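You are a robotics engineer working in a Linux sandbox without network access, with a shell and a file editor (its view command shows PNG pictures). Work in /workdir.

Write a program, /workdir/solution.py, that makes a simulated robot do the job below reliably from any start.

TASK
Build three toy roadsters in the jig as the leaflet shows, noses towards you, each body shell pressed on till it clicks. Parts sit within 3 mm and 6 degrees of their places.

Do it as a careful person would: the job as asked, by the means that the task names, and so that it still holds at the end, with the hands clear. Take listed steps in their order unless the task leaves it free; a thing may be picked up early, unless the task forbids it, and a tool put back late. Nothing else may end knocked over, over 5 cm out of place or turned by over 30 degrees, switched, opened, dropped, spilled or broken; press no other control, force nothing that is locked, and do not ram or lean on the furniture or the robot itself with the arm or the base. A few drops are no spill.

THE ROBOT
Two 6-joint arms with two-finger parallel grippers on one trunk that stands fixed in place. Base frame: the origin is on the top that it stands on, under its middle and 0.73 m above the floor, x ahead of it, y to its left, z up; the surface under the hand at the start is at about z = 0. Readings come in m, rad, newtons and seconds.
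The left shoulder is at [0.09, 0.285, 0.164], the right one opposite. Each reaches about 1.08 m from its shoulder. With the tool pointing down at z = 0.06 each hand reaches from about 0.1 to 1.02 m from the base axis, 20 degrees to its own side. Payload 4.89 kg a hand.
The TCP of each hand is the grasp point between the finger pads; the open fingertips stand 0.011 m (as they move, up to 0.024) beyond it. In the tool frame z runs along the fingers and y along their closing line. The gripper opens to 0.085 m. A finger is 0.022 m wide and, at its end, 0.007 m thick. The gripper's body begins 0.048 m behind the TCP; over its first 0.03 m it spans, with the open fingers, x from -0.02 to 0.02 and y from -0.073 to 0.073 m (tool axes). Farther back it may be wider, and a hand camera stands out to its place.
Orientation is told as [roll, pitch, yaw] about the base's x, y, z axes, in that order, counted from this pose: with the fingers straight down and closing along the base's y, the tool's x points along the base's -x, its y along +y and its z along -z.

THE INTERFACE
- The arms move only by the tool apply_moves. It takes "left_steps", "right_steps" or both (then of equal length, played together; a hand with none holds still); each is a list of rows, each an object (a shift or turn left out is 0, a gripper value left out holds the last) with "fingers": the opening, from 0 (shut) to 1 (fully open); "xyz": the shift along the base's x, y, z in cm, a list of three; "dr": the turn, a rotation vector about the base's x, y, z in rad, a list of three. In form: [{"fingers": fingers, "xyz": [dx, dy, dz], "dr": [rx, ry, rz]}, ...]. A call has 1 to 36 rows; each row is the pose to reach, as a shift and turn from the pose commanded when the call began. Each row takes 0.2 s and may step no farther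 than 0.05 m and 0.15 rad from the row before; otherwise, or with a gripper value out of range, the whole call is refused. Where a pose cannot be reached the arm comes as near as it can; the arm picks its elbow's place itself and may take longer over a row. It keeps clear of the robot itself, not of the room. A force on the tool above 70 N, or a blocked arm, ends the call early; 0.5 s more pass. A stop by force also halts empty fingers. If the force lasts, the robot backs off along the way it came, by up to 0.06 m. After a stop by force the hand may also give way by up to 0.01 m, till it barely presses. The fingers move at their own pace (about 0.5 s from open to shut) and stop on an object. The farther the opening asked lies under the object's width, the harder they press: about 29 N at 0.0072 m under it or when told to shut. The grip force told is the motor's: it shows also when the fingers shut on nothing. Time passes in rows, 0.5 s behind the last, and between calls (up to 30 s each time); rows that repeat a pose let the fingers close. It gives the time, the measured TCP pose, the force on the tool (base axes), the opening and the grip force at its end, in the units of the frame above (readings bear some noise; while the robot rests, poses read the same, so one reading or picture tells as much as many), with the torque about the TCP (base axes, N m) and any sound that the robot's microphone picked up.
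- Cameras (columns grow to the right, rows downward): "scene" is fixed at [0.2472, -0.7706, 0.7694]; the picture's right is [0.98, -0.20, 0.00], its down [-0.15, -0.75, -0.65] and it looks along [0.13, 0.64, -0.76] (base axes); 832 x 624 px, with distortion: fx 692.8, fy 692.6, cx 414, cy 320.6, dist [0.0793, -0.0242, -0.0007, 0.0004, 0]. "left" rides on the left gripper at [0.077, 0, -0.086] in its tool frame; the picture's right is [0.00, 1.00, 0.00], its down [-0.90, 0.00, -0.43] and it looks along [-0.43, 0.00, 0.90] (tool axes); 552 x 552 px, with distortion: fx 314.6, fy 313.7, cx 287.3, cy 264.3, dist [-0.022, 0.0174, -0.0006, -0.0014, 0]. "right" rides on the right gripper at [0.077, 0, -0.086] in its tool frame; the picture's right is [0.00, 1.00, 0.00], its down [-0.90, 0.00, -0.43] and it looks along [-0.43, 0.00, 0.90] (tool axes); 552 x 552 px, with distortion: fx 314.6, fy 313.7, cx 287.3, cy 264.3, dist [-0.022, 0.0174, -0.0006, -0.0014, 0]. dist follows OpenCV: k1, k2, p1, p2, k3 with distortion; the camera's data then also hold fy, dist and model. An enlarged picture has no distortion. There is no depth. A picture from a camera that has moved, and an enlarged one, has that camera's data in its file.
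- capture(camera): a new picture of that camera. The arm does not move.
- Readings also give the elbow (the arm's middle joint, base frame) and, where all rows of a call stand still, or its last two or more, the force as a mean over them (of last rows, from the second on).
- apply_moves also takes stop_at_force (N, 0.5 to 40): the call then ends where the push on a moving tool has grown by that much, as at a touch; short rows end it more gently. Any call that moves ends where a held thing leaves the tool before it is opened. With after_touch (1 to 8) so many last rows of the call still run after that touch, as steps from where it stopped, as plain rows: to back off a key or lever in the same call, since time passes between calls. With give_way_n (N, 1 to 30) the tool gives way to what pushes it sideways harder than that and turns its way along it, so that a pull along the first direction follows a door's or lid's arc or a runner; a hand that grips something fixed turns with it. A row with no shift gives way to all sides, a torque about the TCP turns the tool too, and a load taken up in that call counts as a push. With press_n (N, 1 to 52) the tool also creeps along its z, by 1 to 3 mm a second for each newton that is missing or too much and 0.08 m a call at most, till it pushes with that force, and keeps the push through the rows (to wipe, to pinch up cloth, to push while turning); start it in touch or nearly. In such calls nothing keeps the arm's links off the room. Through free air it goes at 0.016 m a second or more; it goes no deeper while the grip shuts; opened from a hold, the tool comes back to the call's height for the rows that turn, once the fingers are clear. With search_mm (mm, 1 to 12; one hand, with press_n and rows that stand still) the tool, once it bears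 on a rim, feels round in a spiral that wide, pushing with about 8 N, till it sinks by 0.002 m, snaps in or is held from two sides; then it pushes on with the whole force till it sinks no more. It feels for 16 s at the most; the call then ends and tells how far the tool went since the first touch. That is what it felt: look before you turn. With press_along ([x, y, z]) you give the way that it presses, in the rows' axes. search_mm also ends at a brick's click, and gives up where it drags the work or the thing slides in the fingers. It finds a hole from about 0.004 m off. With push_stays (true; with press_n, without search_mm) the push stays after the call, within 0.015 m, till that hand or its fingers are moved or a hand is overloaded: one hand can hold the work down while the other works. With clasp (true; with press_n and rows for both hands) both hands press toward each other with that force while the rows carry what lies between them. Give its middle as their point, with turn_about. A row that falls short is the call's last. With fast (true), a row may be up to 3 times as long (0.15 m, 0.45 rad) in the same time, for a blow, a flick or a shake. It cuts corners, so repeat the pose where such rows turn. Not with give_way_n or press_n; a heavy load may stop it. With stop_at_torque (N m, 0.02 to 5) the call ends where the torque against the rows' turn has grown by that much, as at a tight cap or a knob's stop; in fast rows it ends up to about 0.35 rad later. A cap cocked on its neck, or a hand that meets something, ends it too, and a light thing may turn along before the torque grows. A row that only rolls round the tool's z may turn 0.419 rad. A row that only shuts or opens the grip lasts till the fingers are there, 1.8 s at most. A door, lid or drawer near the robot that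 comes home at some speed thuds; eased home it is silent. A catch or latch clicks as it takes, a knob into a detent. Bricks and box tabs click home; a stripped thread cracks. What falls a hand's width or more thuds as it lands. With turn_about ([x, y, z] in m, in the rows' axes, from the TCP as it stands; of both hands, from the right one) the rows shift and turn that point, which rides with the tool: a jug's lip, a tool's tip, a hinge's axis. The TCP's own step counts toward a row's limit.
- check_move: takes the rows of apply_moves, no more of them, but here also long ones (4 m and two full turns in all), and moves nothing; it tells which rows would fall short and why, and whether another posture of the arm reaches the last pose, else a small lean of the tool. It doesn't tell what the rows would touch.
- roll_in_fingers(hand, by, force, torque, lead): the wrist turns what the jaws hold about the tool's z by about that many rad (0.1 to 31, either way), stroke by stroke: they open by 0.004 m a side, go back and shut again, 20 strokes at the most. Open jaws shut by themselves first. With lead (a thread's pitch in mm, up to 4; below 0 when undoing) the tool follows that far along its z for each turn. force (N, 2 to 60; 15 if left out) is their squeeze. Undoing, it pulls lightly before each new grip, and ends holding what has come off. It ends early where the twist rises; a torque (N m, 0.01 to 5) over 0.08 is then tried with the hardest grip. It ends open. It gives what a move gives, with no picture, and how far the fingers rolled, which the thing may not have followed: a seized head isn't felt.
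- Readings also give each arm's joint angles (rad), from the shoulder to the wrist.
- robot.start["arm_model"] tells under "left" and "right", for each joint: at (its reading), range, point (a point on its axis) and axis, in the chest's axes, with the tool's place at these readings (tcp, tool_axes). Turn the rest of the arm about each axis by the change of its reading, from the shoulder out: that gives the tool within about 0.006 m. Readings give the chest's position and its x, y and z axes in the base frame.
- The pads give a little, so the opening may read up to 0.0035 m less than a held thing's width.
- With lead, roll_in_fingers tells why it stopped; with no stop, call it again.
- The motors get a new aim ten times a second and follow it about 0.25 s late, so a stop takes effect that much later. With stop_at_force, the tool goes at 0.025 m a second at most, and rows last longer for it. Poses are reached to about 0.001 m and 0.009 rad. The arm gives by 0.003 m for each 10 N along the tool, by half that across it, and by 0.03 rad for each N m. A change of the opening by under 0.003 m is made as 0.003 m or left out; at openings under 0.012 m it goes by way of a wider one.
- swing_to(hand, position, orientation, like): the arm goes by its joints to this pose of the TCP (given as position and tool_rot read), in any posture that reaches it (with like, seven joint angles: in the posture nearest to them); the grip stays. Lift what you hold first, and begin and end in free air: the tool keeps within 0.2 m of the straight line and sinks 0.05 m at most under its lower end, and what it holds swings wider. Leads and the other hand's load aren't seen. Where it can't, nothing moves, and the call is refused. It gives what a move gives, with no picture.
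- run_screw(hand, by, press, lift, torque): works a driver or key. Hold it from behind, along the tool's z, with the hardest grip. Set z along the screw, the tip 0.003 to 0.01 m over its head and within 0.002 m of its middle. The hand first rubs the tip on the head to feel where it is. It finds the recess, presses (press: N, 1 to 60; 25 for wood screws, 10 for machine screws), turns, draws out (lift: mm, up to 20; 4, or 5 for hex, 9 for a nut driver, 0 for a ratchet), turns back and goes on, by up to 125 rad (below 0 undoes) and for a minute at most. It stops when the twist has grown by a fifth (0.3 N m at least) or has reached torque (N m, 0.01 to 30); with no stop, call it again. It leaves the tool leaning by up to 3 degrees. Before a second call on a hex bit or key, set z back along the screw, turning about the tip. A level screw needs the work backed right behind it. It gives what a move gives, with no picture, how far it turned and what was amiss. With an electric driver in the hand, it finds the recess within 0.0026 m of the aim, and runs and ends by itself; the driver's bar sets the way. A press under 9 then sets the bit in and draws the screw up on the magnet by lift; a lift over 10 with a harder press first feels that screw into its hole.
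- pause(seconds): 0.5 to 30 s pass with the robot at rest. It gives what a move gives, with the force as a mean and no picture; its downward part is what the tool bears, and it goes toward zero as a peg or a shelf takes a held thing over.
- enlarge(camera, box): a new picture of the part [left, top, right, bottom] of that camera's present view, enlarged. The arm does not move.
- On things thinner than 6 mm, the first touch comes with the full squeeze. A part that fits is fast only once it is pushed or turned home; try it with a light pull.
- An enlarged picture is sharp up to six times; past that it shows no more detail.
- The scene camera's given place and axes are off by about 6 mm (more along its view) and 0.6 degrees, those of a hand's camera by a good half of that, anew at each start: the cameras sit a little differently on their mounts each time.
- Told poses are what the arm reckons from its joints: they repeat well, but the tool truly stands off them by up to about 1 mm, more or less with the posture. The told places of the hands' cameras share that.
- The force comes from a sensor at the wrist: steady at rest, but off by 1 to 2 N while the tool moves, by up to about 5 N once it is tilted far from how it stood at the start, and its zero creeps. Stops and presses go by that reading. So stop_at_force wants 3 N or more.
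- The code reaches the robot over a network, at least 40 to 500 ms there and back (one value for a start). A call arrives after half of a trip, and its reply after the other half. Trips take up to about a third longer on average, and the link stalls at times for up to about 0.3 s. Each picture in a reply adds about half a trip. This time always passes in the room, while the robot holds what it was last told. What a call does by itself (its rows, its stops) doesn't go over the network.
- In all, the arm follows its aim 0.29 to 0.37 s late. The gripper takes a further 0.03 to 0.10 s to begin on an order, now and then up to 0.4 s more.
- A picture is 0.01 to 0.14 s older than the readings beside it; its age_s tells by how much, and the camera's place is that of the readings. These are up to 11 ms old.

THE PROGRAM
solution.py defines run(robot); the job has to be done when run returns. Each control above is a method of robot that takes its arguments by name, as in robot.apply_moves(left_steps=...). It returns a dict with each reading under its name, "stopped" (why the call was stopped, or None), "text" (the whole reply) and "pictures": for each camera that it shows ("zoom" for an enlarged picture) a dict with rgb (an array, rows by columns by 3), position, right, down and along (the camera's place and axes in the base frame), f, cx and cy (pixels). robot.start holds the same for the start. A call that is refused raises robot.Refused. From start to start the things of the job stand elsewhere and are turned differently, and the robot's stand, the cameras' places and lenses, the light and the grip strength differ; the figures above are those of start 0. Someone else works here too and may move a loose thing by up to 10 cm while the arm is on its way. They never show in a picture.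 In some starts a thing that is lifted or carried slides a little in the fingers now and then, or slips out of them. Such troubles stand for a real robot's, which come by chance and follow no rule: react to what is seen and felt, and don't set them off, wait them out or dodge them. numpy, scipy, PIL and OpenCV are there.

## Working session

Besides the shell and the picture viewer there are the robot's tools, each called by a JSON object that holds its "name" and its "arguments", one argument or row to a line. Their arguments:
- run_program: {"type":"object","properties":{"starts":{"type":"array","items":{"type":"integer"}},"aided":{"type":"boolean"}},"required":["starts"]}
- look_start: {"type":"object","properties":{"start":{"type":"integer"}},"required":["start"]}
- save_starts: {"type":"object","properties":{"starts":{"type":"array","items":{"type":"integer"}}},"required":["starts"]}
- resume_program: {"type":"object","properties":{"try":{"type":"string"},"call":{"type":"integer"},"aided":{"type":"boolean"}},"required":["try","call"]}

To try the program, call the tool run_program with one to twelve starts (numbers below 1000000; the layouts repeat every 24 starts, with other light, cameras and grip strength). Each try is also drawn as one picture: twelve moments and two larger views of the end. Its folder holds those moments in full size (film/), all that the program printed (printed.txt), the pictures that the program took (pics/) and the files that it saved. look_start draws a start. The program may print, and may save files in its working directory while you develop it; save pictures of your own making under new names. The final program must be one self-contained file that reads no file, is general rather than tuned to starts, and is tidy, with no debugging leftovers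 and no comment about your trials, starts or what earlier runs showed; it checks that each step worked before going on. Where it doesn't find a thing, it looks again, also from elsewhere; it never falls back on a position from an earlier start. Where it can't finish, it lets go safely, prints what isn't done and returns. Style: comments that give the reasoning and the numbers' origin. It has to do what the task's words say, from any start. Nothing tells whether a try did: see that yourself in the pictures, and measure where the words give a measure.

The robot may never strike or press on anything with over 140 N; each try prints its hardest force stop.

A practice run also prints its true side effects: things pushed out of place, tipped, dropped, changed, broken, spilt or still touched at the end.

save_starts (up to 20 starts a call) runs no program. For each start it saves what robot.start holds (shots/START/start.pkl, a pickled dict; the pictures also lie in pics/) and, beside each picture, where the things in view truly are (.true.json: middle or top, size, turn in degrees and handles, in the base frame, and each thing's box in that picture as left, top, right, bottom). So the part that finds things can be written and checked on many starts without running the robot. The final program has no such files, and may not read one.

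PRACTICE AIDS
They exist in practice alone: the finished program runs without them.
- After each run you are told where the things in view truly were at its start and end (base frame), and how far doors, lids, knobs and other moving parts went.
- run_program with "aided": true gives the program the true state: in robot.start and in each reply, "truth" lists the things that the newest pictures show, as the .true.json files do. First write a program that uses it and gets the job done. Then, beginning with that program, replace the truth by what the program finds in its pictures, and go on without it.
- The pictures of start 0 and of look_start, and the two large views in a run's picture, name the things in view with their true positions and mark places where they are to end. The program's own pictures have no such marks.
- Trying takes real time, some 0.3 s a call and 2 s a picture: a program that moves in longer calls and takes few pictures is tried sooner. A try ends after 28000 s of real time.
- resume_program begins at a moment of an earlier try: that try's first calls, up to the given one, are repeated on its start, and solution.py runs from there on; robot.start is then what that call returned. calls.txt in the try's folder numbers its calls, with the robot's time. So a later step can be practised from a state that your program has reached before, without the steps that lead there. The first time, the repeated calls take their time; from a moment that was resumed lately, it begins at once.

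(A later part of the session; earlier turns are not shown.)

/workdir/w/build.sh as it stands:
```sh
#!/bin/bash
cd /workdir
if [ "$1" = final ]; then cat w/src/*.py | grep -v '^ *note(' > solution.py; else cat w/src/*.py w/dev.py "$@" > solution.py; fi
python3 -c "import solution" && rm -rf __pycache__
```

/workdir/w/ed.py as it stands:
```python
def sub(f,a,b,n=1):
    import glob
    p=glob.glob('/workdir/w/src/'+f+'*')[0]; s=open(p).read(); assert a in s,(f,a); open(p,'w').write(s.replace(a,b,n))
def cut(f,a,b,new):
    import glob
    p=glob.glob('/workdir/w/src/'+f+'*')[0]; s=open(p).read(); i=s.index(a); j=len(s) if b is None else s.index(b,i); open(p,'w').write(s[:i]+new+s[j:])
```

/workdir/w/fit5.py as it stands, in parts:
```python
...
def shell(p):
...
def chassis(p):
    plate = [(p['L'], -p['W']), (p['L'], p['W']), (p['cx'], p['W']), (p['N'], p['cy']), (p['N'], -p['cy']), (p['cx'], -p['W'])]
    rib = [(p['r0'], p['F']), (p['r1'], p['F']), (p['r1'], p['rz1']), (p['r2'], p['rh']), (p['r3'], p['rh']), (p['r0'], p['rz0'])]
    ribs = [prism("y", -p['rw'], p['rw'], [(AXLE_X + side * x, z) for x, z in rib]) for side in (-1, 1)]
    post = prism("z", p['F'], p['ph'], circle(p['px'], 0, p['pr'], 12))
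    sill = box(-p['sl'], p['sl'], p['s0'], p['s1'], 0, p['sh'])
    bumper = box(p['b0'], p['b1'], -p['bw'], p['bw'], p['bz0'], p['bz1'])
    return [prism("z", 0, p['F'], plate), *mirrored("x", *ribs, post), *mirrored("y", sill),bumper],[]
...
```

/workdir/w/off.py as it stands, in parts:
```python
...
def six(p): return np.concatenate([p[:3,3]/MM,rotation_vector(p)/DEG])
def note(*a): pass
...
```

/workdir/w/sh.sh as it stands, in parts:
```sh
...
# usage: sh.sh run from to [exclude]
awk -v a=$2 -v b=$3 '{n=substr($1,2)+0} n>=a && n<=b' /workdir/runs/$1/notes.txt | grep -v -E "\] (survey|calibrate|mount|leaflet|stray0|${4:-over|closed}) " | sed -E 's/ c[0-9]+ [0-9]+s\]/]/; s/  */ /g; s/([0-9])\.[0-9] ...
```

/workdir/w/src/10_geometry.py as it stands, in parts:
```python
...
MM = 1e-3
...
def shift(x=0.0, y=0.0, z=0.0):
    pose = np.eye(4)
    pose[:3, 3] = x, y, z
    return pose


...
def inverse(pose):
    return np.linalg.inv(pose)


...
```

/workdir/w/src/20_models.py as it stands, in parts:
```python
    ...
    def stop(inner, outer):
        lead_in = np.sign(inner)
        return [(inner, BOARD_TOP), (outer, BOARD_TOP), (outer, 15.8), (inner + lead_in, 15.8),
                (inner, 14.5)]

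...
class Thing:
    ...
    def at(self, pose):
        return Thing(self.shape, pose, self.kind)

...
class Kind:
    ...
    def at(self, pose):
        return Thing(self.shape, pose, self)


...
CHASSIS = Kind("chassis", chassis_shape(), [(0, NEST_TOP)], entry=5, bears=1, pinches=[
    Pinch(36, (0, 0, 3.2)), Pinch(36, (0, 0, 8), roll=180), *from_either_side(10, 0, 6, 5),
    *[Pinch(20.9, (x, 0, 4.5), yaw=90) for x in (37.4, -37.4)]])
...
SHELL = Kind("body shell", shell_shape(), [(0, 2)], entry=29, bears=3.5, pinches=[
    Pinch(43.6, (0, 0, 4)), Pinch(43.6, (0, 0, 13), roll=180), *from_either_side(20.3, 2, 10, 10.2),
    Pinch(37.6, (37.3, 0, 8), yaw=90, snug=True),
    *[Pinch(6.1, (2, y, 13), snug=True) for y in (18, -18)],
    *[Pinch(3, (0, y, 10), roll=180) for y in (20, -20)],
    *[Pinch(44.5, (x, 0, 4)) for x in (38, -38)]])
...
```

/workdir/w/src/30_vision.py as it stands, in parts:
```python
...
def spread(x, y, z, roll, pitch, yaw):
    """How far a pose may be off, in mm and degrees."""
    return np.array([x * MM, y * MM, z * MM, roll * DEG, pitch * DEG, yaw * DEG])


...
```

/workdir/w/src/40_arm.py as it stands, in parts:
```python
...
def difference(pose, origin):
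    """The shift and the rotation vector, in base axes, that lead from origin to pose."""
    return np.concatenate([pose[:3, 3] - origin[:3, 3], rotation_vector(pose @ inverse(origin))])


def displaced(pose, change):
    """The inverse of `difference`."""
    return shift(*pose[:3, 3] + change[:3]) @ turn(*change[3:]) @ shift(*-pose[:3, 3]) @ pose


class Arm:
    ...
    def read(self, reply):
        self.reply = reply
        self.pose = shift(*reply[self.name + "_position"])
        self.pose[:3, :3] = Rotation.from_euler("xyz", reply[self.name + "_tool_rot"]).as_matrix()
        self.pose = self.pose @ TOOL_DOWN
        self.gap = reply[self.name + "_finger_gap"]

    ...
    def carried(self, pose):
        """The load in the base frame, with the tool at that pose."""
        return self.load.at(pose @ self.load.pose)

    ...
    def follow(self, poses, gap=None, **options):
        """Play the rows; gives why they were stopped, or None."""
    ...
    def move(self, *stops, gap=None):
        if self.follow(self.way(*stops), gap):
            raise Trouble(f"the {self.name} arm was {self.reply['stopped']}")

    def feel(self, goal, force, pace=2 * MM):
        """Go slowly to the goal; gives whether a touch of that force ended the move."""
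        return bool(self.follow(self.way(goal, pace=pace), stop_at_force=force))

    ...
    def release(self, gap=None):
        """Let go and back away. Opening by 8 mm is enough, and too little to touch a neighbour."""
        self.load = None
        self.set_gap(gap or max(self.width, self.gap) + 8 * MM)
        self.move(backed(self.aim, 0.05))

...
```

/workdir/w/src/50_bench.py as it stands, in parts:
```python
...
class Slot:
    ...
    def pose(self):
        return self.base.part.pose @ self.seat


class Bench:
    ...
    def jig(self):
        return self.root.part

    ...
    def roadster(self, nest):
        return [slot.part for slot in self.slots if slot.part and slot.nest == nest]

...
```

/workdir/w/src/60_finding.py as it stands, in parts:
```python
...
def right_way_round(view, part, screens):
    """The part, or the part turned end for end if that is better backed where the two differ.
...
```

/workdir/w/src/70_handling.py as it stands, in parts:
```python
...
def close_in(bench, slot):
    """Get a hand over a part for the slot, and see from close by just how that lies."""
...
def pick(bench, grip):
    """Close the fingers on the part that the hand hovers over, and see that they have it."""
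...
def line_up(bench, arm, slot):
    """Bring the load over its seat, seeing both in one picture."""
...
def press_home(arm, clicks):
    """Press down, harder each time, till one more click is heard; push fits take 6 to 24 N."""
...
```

```bash
cd /workdir; cat > w/exp_show.py <<'E'
import re,sys
for s in sys.argv[2:]:
    print('start',s); line=''
    for l in open(f'runs/{sys.argv[1]}_start{s}/notes.txt'):
        m=re.search(r'X +(\S+) (\S+) (\S+) (\w+) \[(.*?)\] \[(.*?)\] \[(.*?)\] (\w+)',l)
        if m:
            x,y,w,tag,p,f,t,st=m.groups(); p=p.split(); f=[round(float(v)) for v in f.split(',')]
            if tag=='entry': line=f'{float(x):g},{float(y):g},{float(w):g}: e {p[0]} {p[1]}'
            else: line+=f' |{tag[0]} {p[0]} {p[1]} z{p[2]} F{f[0]},{f[1]},{f[2]}'+('*' if st=='True' else '')
        elif '] seated' in l:
            a=re.search(r'roadster \d \[(.*?)\]',l).group(1).split(); print(line,'| seen',a[0],a[1],a[2],a[3],a[4],re.sub(r'[\[\],]','',l[l.index('TRUE')+4:].strip()))
E
python3 w/exp_show.py 022 74 69 1
```

```text
start 74
-3,0,0: e -3.1 0.1 |t -3.4 -0.0 z0.6 F0,0,1* | seen -3.1 0.0 0.1 -0.6 0.3 277 -30 22 y0 t1
-2,0,0: e -2.0 -0.3 |t -2.2 -0.3 z0.0 F-1,0,5 | seen -1.8 -0.3 0.2 -0.7 0.4 279 -30 22 y0 t1
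-1.3,0,0: e -1.0 -0.2 |t -1.1 -0.2 z0.0 F0,1,4 | seen -1.1 -0.2 0.1 -0.6 0.1 280 -30 22 y0 t1
1.3,0,0: e 0.8 -0.3 |t 1.0 -0.4 z0.3 F-1,0,1* | seen 0.4 -0.2 -0.0 -0.5 0.0 281 -30 21 y0 t0
0,1.3,0: e 0.1 1.0 |t 0.5 0.6 z-0.3 F-1,-3,2 | seen 0.3 0.4 -0.2 -0.4 -0.1 281 -30 21 y0 t0
1.3,0,2: e 1.3 -0.1 |t 0.9 -0.5 z-0.4 F0,0,1* |w 0.1 -0.1 z-0.6 F2,0,2 |w 1.0 -0.7 z-0.6 F-3,0,4 |w 0.9 -0.5 z-0.6 F-1,-1,3 | seen 0.6 -0.2 0.0 -0.7 -0.0 281 -30 21 y0 t0
-1.3,0,2: e -0.7 0.1 |t -0.8 0.1 z0.0 F0,0,1* |w -1.6 -0.1 z0.1 F4,1,3 |w 0.1 -0.2 z-0.5 F1,1,4 |w 0.2 -0.2 z-0.5 F2,0,4 | seen -0.3 -0.0 -0.1 -0.6 -0.0 281 -30 21 y0 t0
2,0,2.5: e 1.5 -0.3 |t 1.4 -0.2 z0.5 F-1,0,1* |w -0.3 -0.4 z-0.2 F3,0,3 |w 1.0 -0.6 z-0.5 F-9,2,7 |w 1.0 -0.6 z-0.5 F-7,0,7 | seen 0.6 -0.3 0.0 -0.8 0.1 281 -30 21 y0 t0
-2,0,2.5: e -1.2 0.4 |t -2.0 0.3 z0.7 F0,0,1* |w -3.8 -0.4 z0.5 F2,0,5 |w 0.6 -0.1 z-0.8 F-2,0,5 |w 0.6 -0.2 z-0.8 F0,1,7 | seen 0.4 -0.5 -0.1 -0.8 -0.1 281 -30 21 y0 t0
0,0,2.5: e -0.3 0.1 |t 0.1 -0.1 z-0.3 F-1,0,4 |w -0.1 -0.1 z-0.4 F3,0,5 |w 0.1 -0.3 z-0.4 F-2,1,8 |w 0.4 -0.4 z-0.5 F-3,0,11 | seen 0.3 -0.3 -0.1 -0.6 -0.1 281 -30 21 y0 t0
0,-1.3,2: e 0.1 -1.8 |t 0.3 -1.4 z1.1 F0,1,1* |w -1.4 -1.2 z0.5 F2,4,4 |w 1.0 -1.0 z-0.5 F-5,5,7 |w 1.0 -1.0 z-0.5 F0,5,6 | seen 0.7 -0.6 -0.2 -0.9 -0.0 281 -30 21 y0 t0
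start 69
-3,0,0: e -3.1 -0.3 |t -2.9 0.2 z0.7 F0,-1,5 | seen -3.0 -0.2 0.2 -0.8 0.5 278 -30 22 y0 t1
-2,0,0: e -1.3 -0.1 |t -1.1 -0.1 z0.2 F2,0,5 | seen -1.3 -0.2 0.0 -0.2 0.3 279 -30 22 y0 t1
-1.3,0,0: e -1.3 -0.4 |t -1.1 -0.0 z0.0 F0,-1,6 | seen -1.3 -0.0 0.2 -0.5 0.4 279 -30 22 y0 t1
1.3,0,0: e 1.3 -0.0 |t 1.1 0.3 z0.2 F-2,-1,5 | seen 0.6 0.2 -0.2 -0.3 0.1 281 -30 21 y0 t0
0,1.3,0: e 0.3 0.7 |t 0.4 1.8 z0.8 F-1,-1,5 | seen 0.3 2.3 0.1 2.7 -0.4 281 -28 22 y0 t3
1.3,0,2: e 1.5 -0.2 |t 1.5 0.1 z0.3 F-1,0,1* |w -0.1 0.0 z-0.5 F0,0,1 |w 0.7 0.1 z-0.8 F-6,0,4 |w 0.7 0.1 z-0.8 F-6,0,4 | seen 0.7 -0.1 -0.1 -0.3 0.1 281 -30 21 y0 t0
-1.3,0,2: e -1.3 -0.6 |t -1.0 -0.1 z0.3 F-1,-1,5 |w -1.3 0.2 z0.3 F6,-2,8 |w -0.8 0.7 z0.2 F-1,-2,12 |w 0.4 0.7 z-0.8 F-2,-2,15 | seen 0.1 0.3 -0.2 -0.5 -0.1 281 -30 21 y0 t0
2,0,2.5: e 2.1 0.4 |t 2.6 0.6 z0.5 F0,-1,1* |w -0.2 0.2 z-0.3 F1,-2,4 |w 0.9 0.5 z-0.6 F-10,0,6 |w 0.9 0.5 z-0.7 F-10,-1,8 | seen 0.7 0.3 -0.2 -0.2 0.1 281 -30 21 y0 t0
-2,0,2.5: e -1.3 -0.1 |t -2.3 0.7 z0.3 F-1,-1,6 |w -3.3 0.3 z0.2 F2,-1,8 |w -0.6 0.5 z-0.2 F-3,0,13 |w 0.9 0.4 z-0.6 F-2,-1,12 | seen 0.2 0.1 -0.2 -0.3 -0.2 281 -30 21 y0 t0
0,0,2.5: e -0.0 0.3 |t 0.7 0.6 z-0.5 F-1,0,4 |w -0.1 0.7 z-0.5 F6,-2,5 |w 0.1 0.7 z-0.5 F-1,-1,7 |w 0.2 0.7 z-0.5 F-1,-1,7 | seen -0.1 0.3 -0.2 -0.4 -0.2 281 -30 21 y0 t0
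0,-1.3,2: e -0.2 -1.4 |t 0.4 -0.5 z-0.4 F0,4,3 |w -0.0 -0.5 z-0.5 F4,1,6 |w 0.1 -0.5 z-0.5 F-1,4,6 |w 0.1 -0.5 z-0.5 F-1,4,6 | seen -0.1 -0.7 -0.1 -0.9 -0.2 281 -31 21 y0 t0
start 1
-3,0,0: e -2.6 -0.2 |t -3.0 -0.7 z0.9 F0,0,0* | seen -3.2 -0.5 1.2 -1.1 1.4 278 -31 22 y0 t1
-2,0,0: e -1.9 -0.2 |t -2.0 -0.5 z0.8 F0,0,0* | seen -2.1 -0.5 0.3 -1.0 0.6 279 -30 22 y0 t1
-1.3,0,0: e -0.9 -0.3 |t -1.2 -0.1 z0.3 F-1,0,4 | seen 0.1 -0.2 0.0 -1.3 0.0 281 -30 21 y0 t0
1.3,0,0: e 1.3 -0.3 |t 0.9 -0.4 z-0.3 F-1,0,4 | seen 0.7 -0.4 -0.1 -0.7 0.1 281 -30 21 y0 t0
0,1.3,0: e 0.1 1.5 |t 0.3 1.5 z1.4 F0,0,1* | seen 0.4 2.2 0.1 2.6 -0.4 281 -28 22 y0 t3
1.3,0,2: e 1.1 -0.3 |t 1.0 -0.3 z-0.4 F0,0,0* |w 0.2 -0.4 z-0.5 F3,0,2 |w 1.0 -0.2 z-0.4 F-7,-1,4 |w 1.1 -0.3 z-0.5 F-5,1,6 | seen 0.6 -0.6 -0.1 -1.1 0.1 281 -31 21 y0 t0
-1.3,0,2: e -1.1 -0.7 |t -1.1 -0.4 z0.2 F-1,0,4 |w -1.5 -0.2 z0.3 F4,0,7 |w -1.2 -0.4 z0.2 F-2,0,13 |w 0.7 -0.5 z-0.5 F-2,0,14 | seen 0.4 -0.5 -0.1 -0.7 0.0 281 -31 21 y0 t0
2,0,2.5: e 1.9 -0.4 |t 2.6 -0.1 z0.9 F-1,0,0* |w 0.3 -0.0 z-0.0 F0,0,4 |w 1.1 -0.3 z-0.4 F-14,0,7 |w 1.0 -0.2 z-0.4 F-8,-1,7 | seen 0.7 -0.6 -0.1 -1.1 0.2 281 -31 21 y0 t0
-2,0,2.5: e -1.6 0.1 |t -1.6 -0.2 z0.7 F0,0,5 |w -1.7 -0.3 z0.3 F7,0,9 |w -1.6 -0.4 z0.3 F1,2,13 |w 0.1 -0.5 z-0.7 F-1,0,16 | seen 0.0 -0.4 -0.2 -0.7 -0.2 281 -30 21 y0 t0
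0,0,2.5: e 0.3 -0.4 |t 0.7 -0.0 z-0.5 F-1,0,3 |w -0.2 0.0 z-0.3 F6,0,4 |w -0.1 -0.1 z-0.4 F-2,1,8 |w 0.7 -0.2 z-0.3 F-2,1,8 | seen 0.6 -0.5 -0.1 -0.8 0.2 281 -31 21 y0 t0
0,-1.3,2: e -0.3 -1.4 |t 0.1 -1.6 z1.4 F0,0,1* |w -1.0 -2.1 z1.5 F1,0,4 |w 0.7 -2.3 z1.2 F-4,0,12 |w 1.1 -2.4 z0.8 F-1,2,17 | seen 0.7 -2.8 0.4 -3.9 -0.1 281 -32 22 y0 t3
```

```bash
cd /workdir; cat > w/e3.py <<'E'
import sys; sys.path.insert(0,'/workdir/w')
from ed import sub,cut
sub('70','''def insert(bench, arm, slot):
''','''def rock_in(bench, arm, goal):
    """Rock the load along its nest, about the tool pose `goal`, with a light push down.

    A chassis that is 1 mm off stays with one end on a stop. That lifts its middle by only 0.9 mm,
    too little to be felt or seen for sure. Once it is in, the arm gives by 2 mm under 13 N.
    """
    arm.follow([shift(*x * MM * bench.jig.pose[:2, 0], -MM) @ goal
                for x in np.repeat((-2, 2.4, 0), 3)])


def insert(bench, arm, slot):
''')
sub('70','''        if miss[2, 3] < slot.kind.bears:
            return
''','''        if miss[2, 3] < slot.kind.bears:
            if slot.kind is CHASSIS:
                rock_in(bench, arm, slot.pose @ inverse(arm.load.pose))
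                note("rocked", None, [], six(inverse(slot.pose) @ arm.carried(arm.pose).pose), arm.reply[arm.name + "_ft_force"])
            return
''')
sub('70','''def look_at_seat(bench, arm, slot):
''','''def renest(bench, arm, chassis):
    """If the chassis in that slot has left its nest, rock the whole roadster back by its shell."""
    if np.linalg.norm(difference(chassis.part.pose, chassis.pose)[:2]) > 1.4 * MM:
        back = chassis.pose @ inverse(chassis.part.pose)
        note("RENEST", None, [], six(inverse(chassis.pose) @ chassis.part.pose))
        rock_in(bench, arm, back @ arm.pose)
        for part in bench.roadster(chassis.nest):
            part.pose = back @ part.pose


def look_at_seat(bench, arm, slot):
''')
sub('70','''    if slot.kind is SHELL and not press_home(arm, clicks):
        slot.fault = "was not heard to click"
''','''    if slot.kind is SHELL:
        slot.fault = None if press_home(arm, clicks) else "was not heard to click"
        renest(bench, arm, slot.base)
''')
sub('70','spread(1.2, 2, 1.5, 2.3, 2, 4)','spread(1.2, 1.6, 1.5, 2.3, 2, 4)')
E
python3 w/e3.py; python3 w/off.py 021_start62 79 77 > /dev/null; python3 - <<'E'
exec(open('/workdir/w/off.py').read().split("if __name")[0])
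# how far does the believed chassis get from its nest in normal runs?
out=[]
for r in sorted(glob.glob('runs/019_*')+glob.glob('runs/021_*')):
    for n,e in enumerate(pickle.load(open(r+'/log.pkl','rb'))):
        if e['tag']=='over' and e['things'][0][0]=='body shell':
            ch=e['things'][1][1]; jig=[p for k,p in e['things'] if k=='jig'][0]; d=(inverse(jig)@ch)[:2,3]/MM; d[1]=(d[1]+44)%88-44
            out.append((round(np.linalg.norm(d),2),d,r,n))
for o in sorted(out,key=lambda o:o[0])[-5:]: print(o)
E
```

```text
(np.float64(0.85), array([0.83, 0.19]), 'runs/021_start65', 138)
(np.float64(0.9), array([ 0.86, -0.27]), 'runs/019_start54', 119)
(np.float64(0.99), array([-0.96,  0.23]), 'runs/019_start53', 117)
(np.float64(1.22), array([-1.1 , -0.53]), 'runs/019_start48', 118)
(np.float64(2.24), array([2.22, 0.25]), 'runs/021_start74', 150)
```

View /workdir/w/a.png

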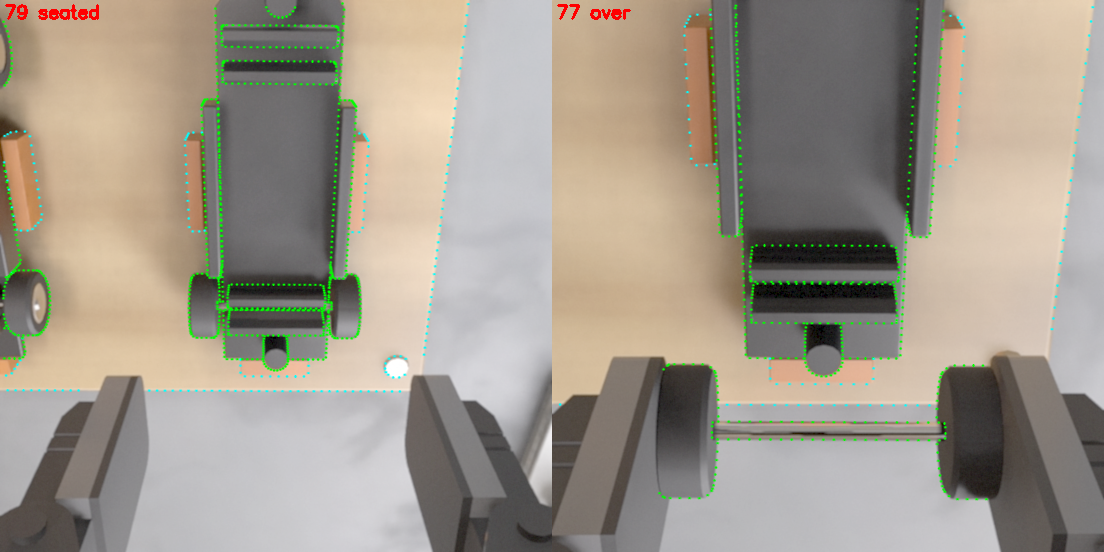

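```bash
cd /workdir; python3 - <<'E'
import sys; sys.path.insert(0,'/workdir/w')
from ed import sub,cut
sub('70','(0, 0, z * MM) for z in range(-3, 10)])','(0, 0, z * MM) for z in range(10)])')
sub('70','''    part = right_way_round(view, proud if proud.merit > seated.merit + 0.04 else seated, screens)
''','''    # A fit may stray along the line of sight, but no part can be lower than its seat.
    better = proud.merit > seated.merit + 0.04 and proud.pose[2, 3] > slot.pose[2, 3] - MM
    part = right_way_round(view, proud if better else seated, screens)
''')
E
cat > w/exp_renest.py <<'E'


_fill = fill
def fill(bench, slot):
    if slot.kind is not CHASSIS or slot.nest == 2:
        return _fill(bench, slot)
    grip = close_in(bench, slot); pick(bench, grip); arm = grip.arm
    if grip.pinch is not CHASSIS.pinches[0]: return
    line_up(bench, arm, slot)
    goal = slot.pose @ shift((2.4, -2.4)[slot.nest] * MM) @ inverse(arm.load.pose)
    arm.feel(shift(z=slot.kind.entry) @ goal, 6, pace=5 * MM)
    arm.feel(shift(z=-1.5 * MM) @ goal, 6, pace=1.5 * MM)
    arm.release()
    part = look_at_seat(bench, arm, slot)
    slot.part = part.at(displaced(slot.pose, difference(part.pose, slot.pose) * (1, 1, 0, 0, 0, 1)))
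_renest = renest
def renest(bench, arm, chassis):
    if chassis.nest == 2:
        chassis.part.pose = shift(1.5 * MM) @ chassis.pose
    before = arm.pose
    _renest(bench, arm, chassis)
    note("RENESTED", None, [], difference(arm.pose, before)[:3] / MM, arm.reply[arm.name + "_ft_force"], arm.gap / MM)
E
w/build.sh w/exp_renest.py
```

```text
(no output)
```

{"name": "run_program", "arguments": {
  "starts": [74,75,76,77],
  "aided": true
}}

```text
start 74: the program ran to its end; ended at 673 s after 321 calls; force stops 0; side effects: none; picture: runs/023_start74/film.png
truly, at the start (base frame, m): roadster chassis middle [0.155, 0.148, 0.007], turned -58.0 degrees; wheel axle middle [0.493, 0.326, 0.013], turned -24.0 degrees; wheel axle middle [0.48, 0.297, 0.013], turned -24.0 degrees; seat tub middle [0.355, -0.232, 0.013], turned -9.0 degrees; roadster chassis middle [0.292, 0.188, 0.007], turned -109.0 degrees; wheel axle middle [0.467, 0.268, 0.013], turned -24.0 degrees; wheel axle middle [0.454, 0.238, 0.013], turned -24.0 degrees; seat tub middle [0.354, -0.405, 0.013], turned 18.0 degrees; roadster chassis middle [0.248, 0.329, 0.007], turned -59.0 degrees; wheel axle middle [0.441, 0.209, 0.013], turned -24.0 degrees; wheel axle middle [0.428, 0.18, 0.013], turned -24.0 degrees; seat tub middle [0.279, -0.493, 0.013], turned -78.0 degrees; body shell middle [0.235, -0.209, 0.015], turned -89.0 degrees; body shell middle [0.257, -0.294, 0.015], turned -111.0 degrees; body shell middle [0.241, -0.389, 0.015], turned -94.0 degrees; roadster leaflet middle [0.518, -0.377, 0.133], turned -83.0 degrees
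truly, at the end (base frame, m): roadster chassis middle [0.281, -0.03, 0.021], turned -90.0 degrees; wheel axle middle [0.249, 0.058, 0.018], turned -90.0 degrees; wheel axle middle [0.249, -0.03, 0.018], turned -90.0 degrees; seat tub middle [0.282, -0.03, 0.03], turned -90.0 degrees; wheel axle middle [0.315, -0.031, 0.018], turned -90.0 degrees; wheel axle middle [0.252, -0.118, 0.019], turned -90.0 degrees; seat tub middle [0.285, -0.117, 0.031], turned -91.0 degrees; wheel axle middle [0.318, -0.118, 0.02], turned -90.0 degrees; wheel axle middle [0.315, 0.057, 0.018], turned -90.0 degrees; seat tub middle [0.282, 0.058, 0.03], turned -90.0 degrees; body shell middle [0.284, -0.118, 0.031], turned -90.0 degrees; body shell middle [0.281, -0.03, 0.031], turned -90.0 degrees; body shell middle [0.281, 0.058, 0.031], turned -90.0 degrees
Trying again: the chassis slipped out of the fingers.
Not done: the body shell of roadster 1 is not seen in its place.
END 673s sim, 950s real

start 75: the program ran to its end; ended at 707 s after 295 calls; force stops 0; side effects: none; picture: runs/023_start75/film.png
truly, at the start (base frame, m): roadster chassis middle [0.189, 0.205, 0.007], turned -83.0 degrees; wheel axle middle [0.466, 0.355, 0.013], turned 1.0 degrees; wheel axle middle [0.467, 0.323, 0.013], turned 1.0 degrees; seat tub middle [0.367, -0.194, 0.013], turned 3.0 degrees; roadster chassis middle [0.352, 0.2, 0.007], turned -96.0 degrees; wheel axle middle [0.467, 0.291, 0.013], turned 1.0 degrees; wheel axle middle [0.468, 0.259, 0.013], turned 1.0 degrees; seat tub middle [0.338, -0.355, 0.013], turned -10.0 degrees; roadster chassis middle [0.351, 0.281, 0.007], turned -68.0 degrees; wheel axle middle [0.469, 0.227, 0.013], turned 1.0 degrees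; wheel axle middle [0.47, 0.195, 0.013], turned 1.0 degrees; seat tub middle [0.28, -0.445, 0.013], turned -114.0 degrees; body shell middle [0.255, -0.18, 0.015], turned -93.0 degrees; body shell middle [0.249, -0.25, 0.015], turned -85.0 degrees; body shell middle [0.235, -0.328, 0.015], turned -85.0 degrees; roadster leaflet middle [0.549, -0.331, 0.133], turned -103.0 degrees
truly, at the end (base frame, m): roadster chassis middle [0.281, 0.108, 0.021], turned -90.0 degrees; wheel axle middle [0.253, -0.068, 0.019], turned -90.0 degrees; wheel axle middle [0.249, 0.02, 0.018], turned -90.0 degrees; seat tub middle [0.286, -0.068, 0.031], turned -90.0 degrees; roadster chassis middle [0.285, -0.069, 0.022], turned -90.0 degrees; wheel axle middle [0.319, -0.069, 0.02], turned -90.0 degrees; wheel axle middle [0.316, 0.019, 0.018], turned -90.0 degrees; seat tub middle [0.282, 0.019, 0.03], turned -90.0 degrees; roadster chassis middle [0.281, 0.02, 0.021], turned -90.0 degrees; wheel axle middle [0.315, 0.108, 0.018], turned -90.0 degrees; wheel axle middle [0.25, 0.108, 0.018], turned -91.0 degrees; seat tub middle [0.283, 0.108, 0.03], turned -90.0 degrees; body shell middle [0.284, -0.069, 0.031], turned -90.0 degrees; body shell middle [0.281, 0.02, 0.031], turned -90.0 degrees; body shell middle [0.281, 0.108, 0.031], turned -90.0 degrees
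Not done: the body shell of roadster 1 is not seen in its place.
END 706s sim, 960s real

start 76: the program ran to its end; ended at 656 s after 299 calls; force stops 0; side effects: none; picture: runs/023_start76/film.png
truly, at the start (base frame, m): roadster chassis middle [0.272, 0.26, 0.007], turned -93.0 degrees; wheel axle middle [0.486, 0.345, 0.013], turned -18.0 degrees; wheel axle middle [0.476, 0.314, 0.013], turned -18.0 degrees; seat tub middle [0.438, -0.124, 0.013], turned 10.0 degrees; roadster chassis middle [0.179, 0.331, 0.007], turned -76.0 degrees; wheel axle middle [0.466, 0.284, 0.013], turned -18.0 degrees; wheel axle middle [0.456, 0.253, 0.013], turned -18.0 degrees; seat tub middle [0.365, -0.167, 0.013], turned 28.0 degrees; roadster chassis middle [0.233, 0.433, 0.007], turned -77.0 degrees; wheel axle middle [0.446, 0.223, 0.013], turned -18.0 degrees; wheel axle middle [0.436, 0.192, 0.013], turned -18.0 degrees; seat tub middle [0.373, -0.314, 0.013], turned -93.0 degrees; body shell middle [0.147, -0.188, 0.015], turned -87.0 degrees; body shell middle [0.193, -0.295, 0.015], turned -93.0 degrees; roadster leaflet middle [0.598, -0.223, 0.133], turned -97.0 degrees; axle rack middle [0.461, 0.269, 0.004], turned -108.0 degrees
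truly, at the end (base frame, m): roadster chassis middle [0.283, -0.018, 0.022], turned -90.0 degrees; wheel axle middle [0.249, 0.069, 0.018], turned -90.0 degrees; wheel axle middle [0.316, 0.158, 0.018], turned -91.0 degrees; seat tub middle [0.283, 0.158, 0.03], turned -90.0 degrees; wheel axle middle [0.317, -0.018, 0.02], turned -90.0 degrees; wheel axle middle [0.251, -0.018, 0.019], turned -91.0 degrees; seat tub middle [0.282, 0.069, 0.03], turned -90.0 degrees; roadster chassis middle [0.282, 0.069, 0.021], turned -90.0 degrees; wheel axle middle [0.315, 0.069, 0.018], turned -90.0 degrees; wheel axle middle [0.25, 0.157, 0.018], turned -90.0 degrees; seat tub middle [0.284, -0.017, 0.031], turned -90.0 degrees; body shell middle [0.283, -0.018, 0.031], turned -90.0 degrees; body shell middle [0.282, 0.069, 0.031], turned -90.0 degrees; body shell middle [0.282, 0.158, 0.031], turned -90.0 degrees
Three roadsters stand in the jig.
END 656s sim, 900s real

start 77: the program ran to its end; ended at 769 s after 313 calls; force stops 0; side effects: none; picture: runs/023_start77/film.png
truly, at the start (base frame, m): roadster chassis middle [0.174, 0.245, 0.007], turned -59.0 degrees; wheel axle middle [0.438, 0.408, 0.013], turned -11.0 degrees; wheel axle middle [0.432, 0.376, 0.013], turned -11.0 degrees; seat tub middle [0.359, -0.159, 0.013], turned 20.0 degrees; roadster chassis middle [0.29, 0.337, 0.007], turned -73.0 degrees; wheel axle middle [0.425, 0.345, 0.013], turned -11.0 degrees; wheel axle middle [0.419, 0.314, 0.013], turned -11.0 degrees; seat tub middle [0.358, -0.261, 0.013], turned 7.0 degrees; roadster chassis middle [0.256, 0.415, 0.007], turned -88.0 degrees; wheel axle middle [0.413, 0.282, 0.013], turned -11.0 degrees;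 wheel axle middle [0.407, 0.251, 0.013], turned -11.0 degrees; seat tub middle [0.331, -0.358, 0.013], turned -105.0 degrees; body shell middle [0.189, -0.279, 0.015], turned -106.0 degrees; roadster leaflet middle [0.575, -0.274, 0.133], turned -106.0 degrees; axle rack middle [0.422, 0.33, 0.004], turned -101.0 degrees
truly, at the end (base frame, m): roadster chassis middle [0.281, 0.07, 0.021], turned -90.0 degrees; wheel axle middle [0.249, 0.157, 0.018], turned -90.0 degrees; wheel axle middle [0.316, 0.157, 0.018], turned -90.0 degrees; seat tub middle [0.283, -0.018, 0.031], turned -90.0 degrees; roadster chassis middle [0.283, -0.018, 0.022], turned -90.0 degrees; wheel axle middle [0.316, 0.07, 0.018], turned -90.0 degrees; wheel axle middle [0.249, 0.07, 0.018], turned -90.0 degrees; seat tub middle [0.282, 0.07, 0.03], turned -90.0 degrees; roadster chassis middle [0.282, 0.157, 0.021], turned -90.0 degrees; wheel axle middle [0.252, -0.018, 0.019], turned -90.0 degrees; wheel axle middle [0.317, -0.018, 0.02], turned -90.0 degrees; seat tub middle [0.283, 0.157, 0.03], turned -90.0 degrees; body shell middle [0.283, -0.018, 0.031], turned -90.0 degrees; body shell middle [0.281, 0.07, 0.031], turned -90.0 degrees; body shell middle [0.282, 0.157, 0.031], turned -90.0 degrees
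Trying again: the fingers did not get hold of the chassis as planned.
Three roadsters stand in the jig.
END 769s sim, 1043s real
```

```bash
cd /workdir; for s in 74 75 76 77; do echo $s; grep -E "RENEST|rocked|seated .*(chassis|shell)|seated .*roadster [12]|final|press" runs/023_start$s/notes.txt | sed -E 's/ c[0-9]+ [0-9]+s\]/]/; s/jig \[[^]]*\]//; s/ of roadster /#/; s/wheel |seat |body //' | cut -c1-120 | grep -v -E "axle#2|tub#2|press" ; done
```

```text
74
[22] seated [0.76, 0.8] chassis#1 [2.5 -0.4 0.2 -0.6 -1.1 -0.1]  TRUE [283, -118, 22] y0 t1
[38] seated [0.66, 0.84] chassis#2 [-1.2 0.2 -0.2 -0.2 -0.2 -0.1]  TRUE [279, -30, 22] y0 t1
[46] rocked  [-0.3 0.1 -0.2 0.4 0.3 -0.1] [-0.3, 0.2, 0.6] 
[47] seated [0.71, 0.77] chassis#3 [-0.2 0.1 -0.4 0.2 0.4 -0.1]  TRUE [281, 58, 21] y0 t0
[55] seated [0.85, 0.82] rear axle#1 [0.4 0.0 0.2 -0.3 0.0 -0.4]  TRUE [318, -118, 20] y0 t16
[63] seated [0.82, 0.68] front axle#1 [-0.3 -0.2 -0.1 -0.3 -0.0 -0.4]  TRUE [252, -118, 19] y0 t16
[103] seated [0.7, 0.82] tub#1 [0.3 0.1 0.4 -0.1 -0.4 -0.3]  TRUE [285, -118, 31] y-1 t1
[131] RENEST  [2.4 -0.3 0.0 -0.0 -0.0 -0.2] 
[132] RENESTED  [-1.2 0.7 0.1] [1.9, -0.8, 17.7] 43.70 
[133] seated [0.82, 0.7] shell#1 [3.3 0.1 0.2 -0.2 -1.1 0.0]  TRUE [284, -118, 31] y0 t1
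[143] RENESTED  [0.0 0.0 0.0] [-0.9, 0.9, 16.1] 43.70 
[144] seated [0.82, 0.76] shell#2 [0.4 -0.3 -0.6 0.1 -0.1 0.0]  TRUE [281, -30, 31] y0 t0
[155] RENEST  [1.5 0.0 -0.0 -0.0 0.0 0.0] 
[156] RENESTED  [0.0 -0.3 -0.3] [-2.5, 3.5, 26.8] 43.70 
[157] seated [0.82, 0.74] shell#3 [-0.0 0.0 -0.1 0.2 -0.0 0.1]  TRUE [281, 58, 31] y0 t0
[158] final [0.81] [3.0 0.7 0.8] [-0.0 -0.2 -0.1] TRUE [284, -118, 31] y0 t1
[159] final [0.83] [0.0 -0.4 -0.2] [-0.0 0.3 0.3] TRUE [281, -30, 31] y0 t0
[160] final [0.8] [0.2 -0.6 -0.1] [0.0 0.1 0.3] TRUE [281, 58, 31] y0 t0
75
[22] seated [0.79, 0.88] chassis#1 [2.8 -0.5 0.9 -0.8 -1.0 -0.8]  TRUE [284, -68, 22] y-1 t1
[29] seated [0.8, 0.91] chassis#2 [-2.3 -0.1 0.4 -0.9 0.5 -0.0]  TRUE [279, 20, 22] y0 t1
[37] rocked  [0.5 -0.1 -0.3 0.1 -0.1 -0.1] [-0.2, -0.1, 6.1] 
[38] seated [0.75, 0.88] chassis#3 [0.4 -0.1 0.0 -0.5 -0.0 -0.2]  TRUE [281, 108, 21] y0 t0
[46] seated [0.91, 0.88] rear axle#1 [-0.1 -0.4 1.2 0.2 0.0 0.0]  TRUE [318, -69, 20] y-1 t16
[54] seated [0.89, 0.76] front axle#1 [0.1 0.2 0.2 0.1 0.0 0.0]  TRUE [253, -68, 19] y-1 t16
[94] seated [0.8, 0.74] tub#1 [0.7 0.1 0.2 0.2 -1.1 0.1]  TRUE [286, -68, 31] y0 t1
[121] RENEST  [3.5 -0.4 0.0 -0.0 -0.0 -0.5] 
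[122] RENESTED  [-0.7 0.0 -0.1] [2.6, 5.2, 29.7] 43.70 
[123] seated [0.83, 0.77] shell#1 [3.8 -0.3 0.4 0.0 -1.2 -0.1]  TRUE [284, -69, 31] y0 t1
[133] RENEST  [-1.7 0.0 0.0 -0.0 0.0 -0.2] 
[134] RENESTED  [1.2 0.0 -0.1] [-2.0, 4.2, 19.9] 43.70 
[135] seated [0.86, 0.72] shell#2 [0.1 -0.2 -0.3 -0.4 -0.1 0.1]  TRUE [281, 20, 31] y0 t0
[146] RENEST  [1.5 0.0 -0.0 -0.0 -0.0 0.0] 
[147] RENESTED  [-0.1 -0.1 -0.2] [-1.4, 4.0, 26.7] 43.70 
[148] seated [0.85, 0.63] shell#3 [-1.0 -0.1 0.0 0.3 0.0 -0.5]  TRUE [281, 108, 31] y0 t0
[149] final [0.87] [3.3 -0.1 1.3] [0.1 -0.4 -0.3] TRUE [284, -69, 31] y0 t1
[150] final [0.83] [0.1 -0.3 0.2] [-0.0 0.2 0.1] TRUE [281, 20, 31] y0 t0
[151] final [0.82] [0.1 -0.5 0.1] [0.0 -0.0 -0.4] TRUE [281, 108, 31] y0 t0
76
[22] seated [0.75, 0.84] chassis#1 [2.8 0.4 0.2 0.1 -1.2 -0.2]  TRUE [283, -18, 22] y0 t1
[29] seated [0.69, 0.83] chassis#2 [-2.4 0.4 -0.1 0.0 1.5 0.0]  TRUE [279, 70, 22] y0 t1
[38] rocked  [-0.2 0.2 -0.5 -0.1 -0.0 -0.1] [-0.9, -0.3, 6.3] 
[39] seated [0.72, 0.8] chassis#3 [0.1 0.2 -0.2 0.2 0.6 -0.3]  TRUE [282, 158, 21] y0 t0
[47] seated [0.85, 0.88] rear axle#1 [0.4 0.2 0.2 0.0 0.0 -0.2]  TRUE [318, -18, 20] y0 t16
[55] seated [0.85, 0.7] front axle#1 [-0.5 -0.2 -0.0 -0.1 0.0 -0.7]  TRUE [252, -18, 19] y-1 t16
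[95] seated [0.75, 0.74] tub#1 [0.4 0.4 0.3 0.0 -1.0 -0.0]  TRUE [285, -17, 31] y0 t1
[121] RENEST  [2.9 0.5 0.0 0.0 -0.0 -0.2] 
[122] RENESTED  [-1.5 0.1 -0.4] [1.2, -5.3, 20.9] 43.70 
[123] seated [0.78, 0.68] shell#1 [2.2 0.2 0.1 -0.4 -1.1 -0.1]  TRUE [283, -18, 31] y0 t1
[133] RENEST  [-1.7 0.4 0.0 -0.0 0.0 0.0] 
[134] RENESTED  [0.7 -0.8 0.0] [-4.0, 3.0, 20.5] 43.70 
[135] seated [0.84, 0.81] shell#2 [0.5 -0.4 -0.3 0.2 -0.1 -0.0]  TRUE [282, 69, 31] y0 t0
[146] RENEST  [1.5 0.0 -0.0 -0.0 0.0 0.0] 
[147] RENESTED  [0.0 -0.1 -0.1] [-3.0, 1.5, 30.3] 43.70 
[148] seated [0.82, 0.76] shell#3 [0.6 0.1 -0.1 0.5 0.1 0.3]  TRUE [282, 158, 31] y0 t0
[149] final [0.82] [1.9 0.6 0.9] [0.1 -0.3 -0.4] TRUE [283, -18, 31] y0 t1
[150] final [0.83] [0.3 -0.5 0.0] [-0.0 0.1 -0.1] TRUE [282, 69, 31] y0 t0
[151] final [0.8] [0.3 -0.2 0.2] [0.0 0.2 0.3] TRUE [282, 158, 31] y0 t0
77
[22] seated [0.77, 0.84] chassis#1 [2.8 0.2 0.1 -0.4 -1.5 -0.1]  TRUE [283, -18, 22] y0 t1
[29] seated [0.75, 0.9] chassis#2 [-2.1 -0.5 0.0 -0.6 -0.2 0.3]  TRUE [279, 69, 22] y0 t1
[44] rocked  [0.4 -0.2 -0.5 -0.1 0.2 0.0] [1.7, 1.8, 3.0] 
[45] seated [0.72, 0.88] chassis#3 [0.5 -0.6 -0.1 -0.5 0.0 0.1]  TRUE [281, 157, 21] y0 t0
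[55] seated [0.82, 0.82] rear axle#1 [0.4 -0.3 0.2 -0.5 0.0 -0.3]  TRUE [318, -18, 20] y0 t16
[63] seated [0.87, 0.69] front axle#1 [-0.1 -0.1 0.0 -0.3 -0.0 -0.2]  TRUE [252, -18, 19] y0 t16
[103] seated [0.79, 0.71] tub#1 [0.2 -0.5 0.5 -0.2 -1.1 -0.2]  TRUE [285, -19, 31] y0 t1
[129] RENEST  [3.6 0.3 0.0 -0.0 -0.0 0.1] 
[130] RENESTED  [-2.7 -0.1 0.0] [0.4, -2.1, 20.6] 43.70 
[131] seated [0.81, 0.71] shell#1 [2.2 -0.1 0.4 -0.4 -1.3 0.2]  TRUE [283, -18, 31] y0 t1
[141] RENESTED  [0.0 0.0 0.0] [-0.2, -2.0, 16.8] 43.70 
[142] seated [0.85, 0.67] shell#2 [0.0 0.4 -0.1 -0.2 -0.0 -0.0]  TRUE [281, 70, 31] y0 t0
[153] RENEST  [1.5 0.0 -0.0 -0.0 -0.0 -0.0] 
[154] RENESTED  [0.0 0.0 0.0] [-3.4, 1.8, 30.2] 43.70 
[155] seated [0.81, 0.78] shell#3 [1.5 -0.9 -0.1 -0.3 0.0 0.3]  TRUE [282, 157, 31] y0 t0
[156] final [0.81] [2.4 0.8 0.9] [0.3 -0.5 0.2] TRUE [283, -18, 31] y0 t1
[157] final [0.81] [0.3 0.6 -0.2] [0.0 0.3 0.4] TRUE [281, 70, 31] y0 t0
[158] final [0.76] [0.4 -0.5 0.0] [-0.2 0.4 0.5] TRUE [282, 157, 31] y0 t0
```

```bash
cd /workdir; python3 - <<'E'
import sys; sys.path.insert(0,'/workdir/w')
from ed import sub,cut
cut('70','def renest(bench, arm, chassis):','def look_at_seat','''def renest(bench, arm, chassis):
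    """If the chassis in that slot has left its nest, lift the whole roadster back by its shell."""
    if np.linalg.norm(difference(chassis.part.pose, chassis.pose)[:2]) > 1.4 * MM:
        back = chassis.pose @ inverse(chassis.part.pose)
        home = back @ arm.pose
        note("RENEST", None, [], six(inverse(chassis.pose) @ chassis.part.pose))
        # The arm still bears down, and has given by 0.3 mm for each newton.
        give = 0.3 * MM * arm.reply[arm.name + "_ft_force"][2]
        arm.move(shift(z=give + 3 * MM) @ arm.aim)
        note("lifted", None, [], difference(arm.pose, home)[:3] / MM, arm.reply[arm.name + "_ft_force"])
        arm.move(shift(z=3 * MM) @ home)
        arm.feel(shift(z=-1.5 * MM) @ home, 6)
        rock_in(bench, arm, home)
        for part in bench.roadster(chassis.nest):
            part.pose = back @ part.pose


''')
sub('70','''        slot.fault = None if press_home(arm, clicks) else "was not heard to click"
        renest(bench, arm, slot.base)
''','''        if press_home(arm, clicks):
            renest(bench, arm, slot.base)
        else:
            slot.fault = "was not heard to click"
''')
E
sed -i 's/(2.4, -2.4)\[slot.nest\]/(2.4, 2.0)[slot.nest]/' w/exp_renest.py; w/build.sh w/exp_renest.py
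```

```text
(no output)
```

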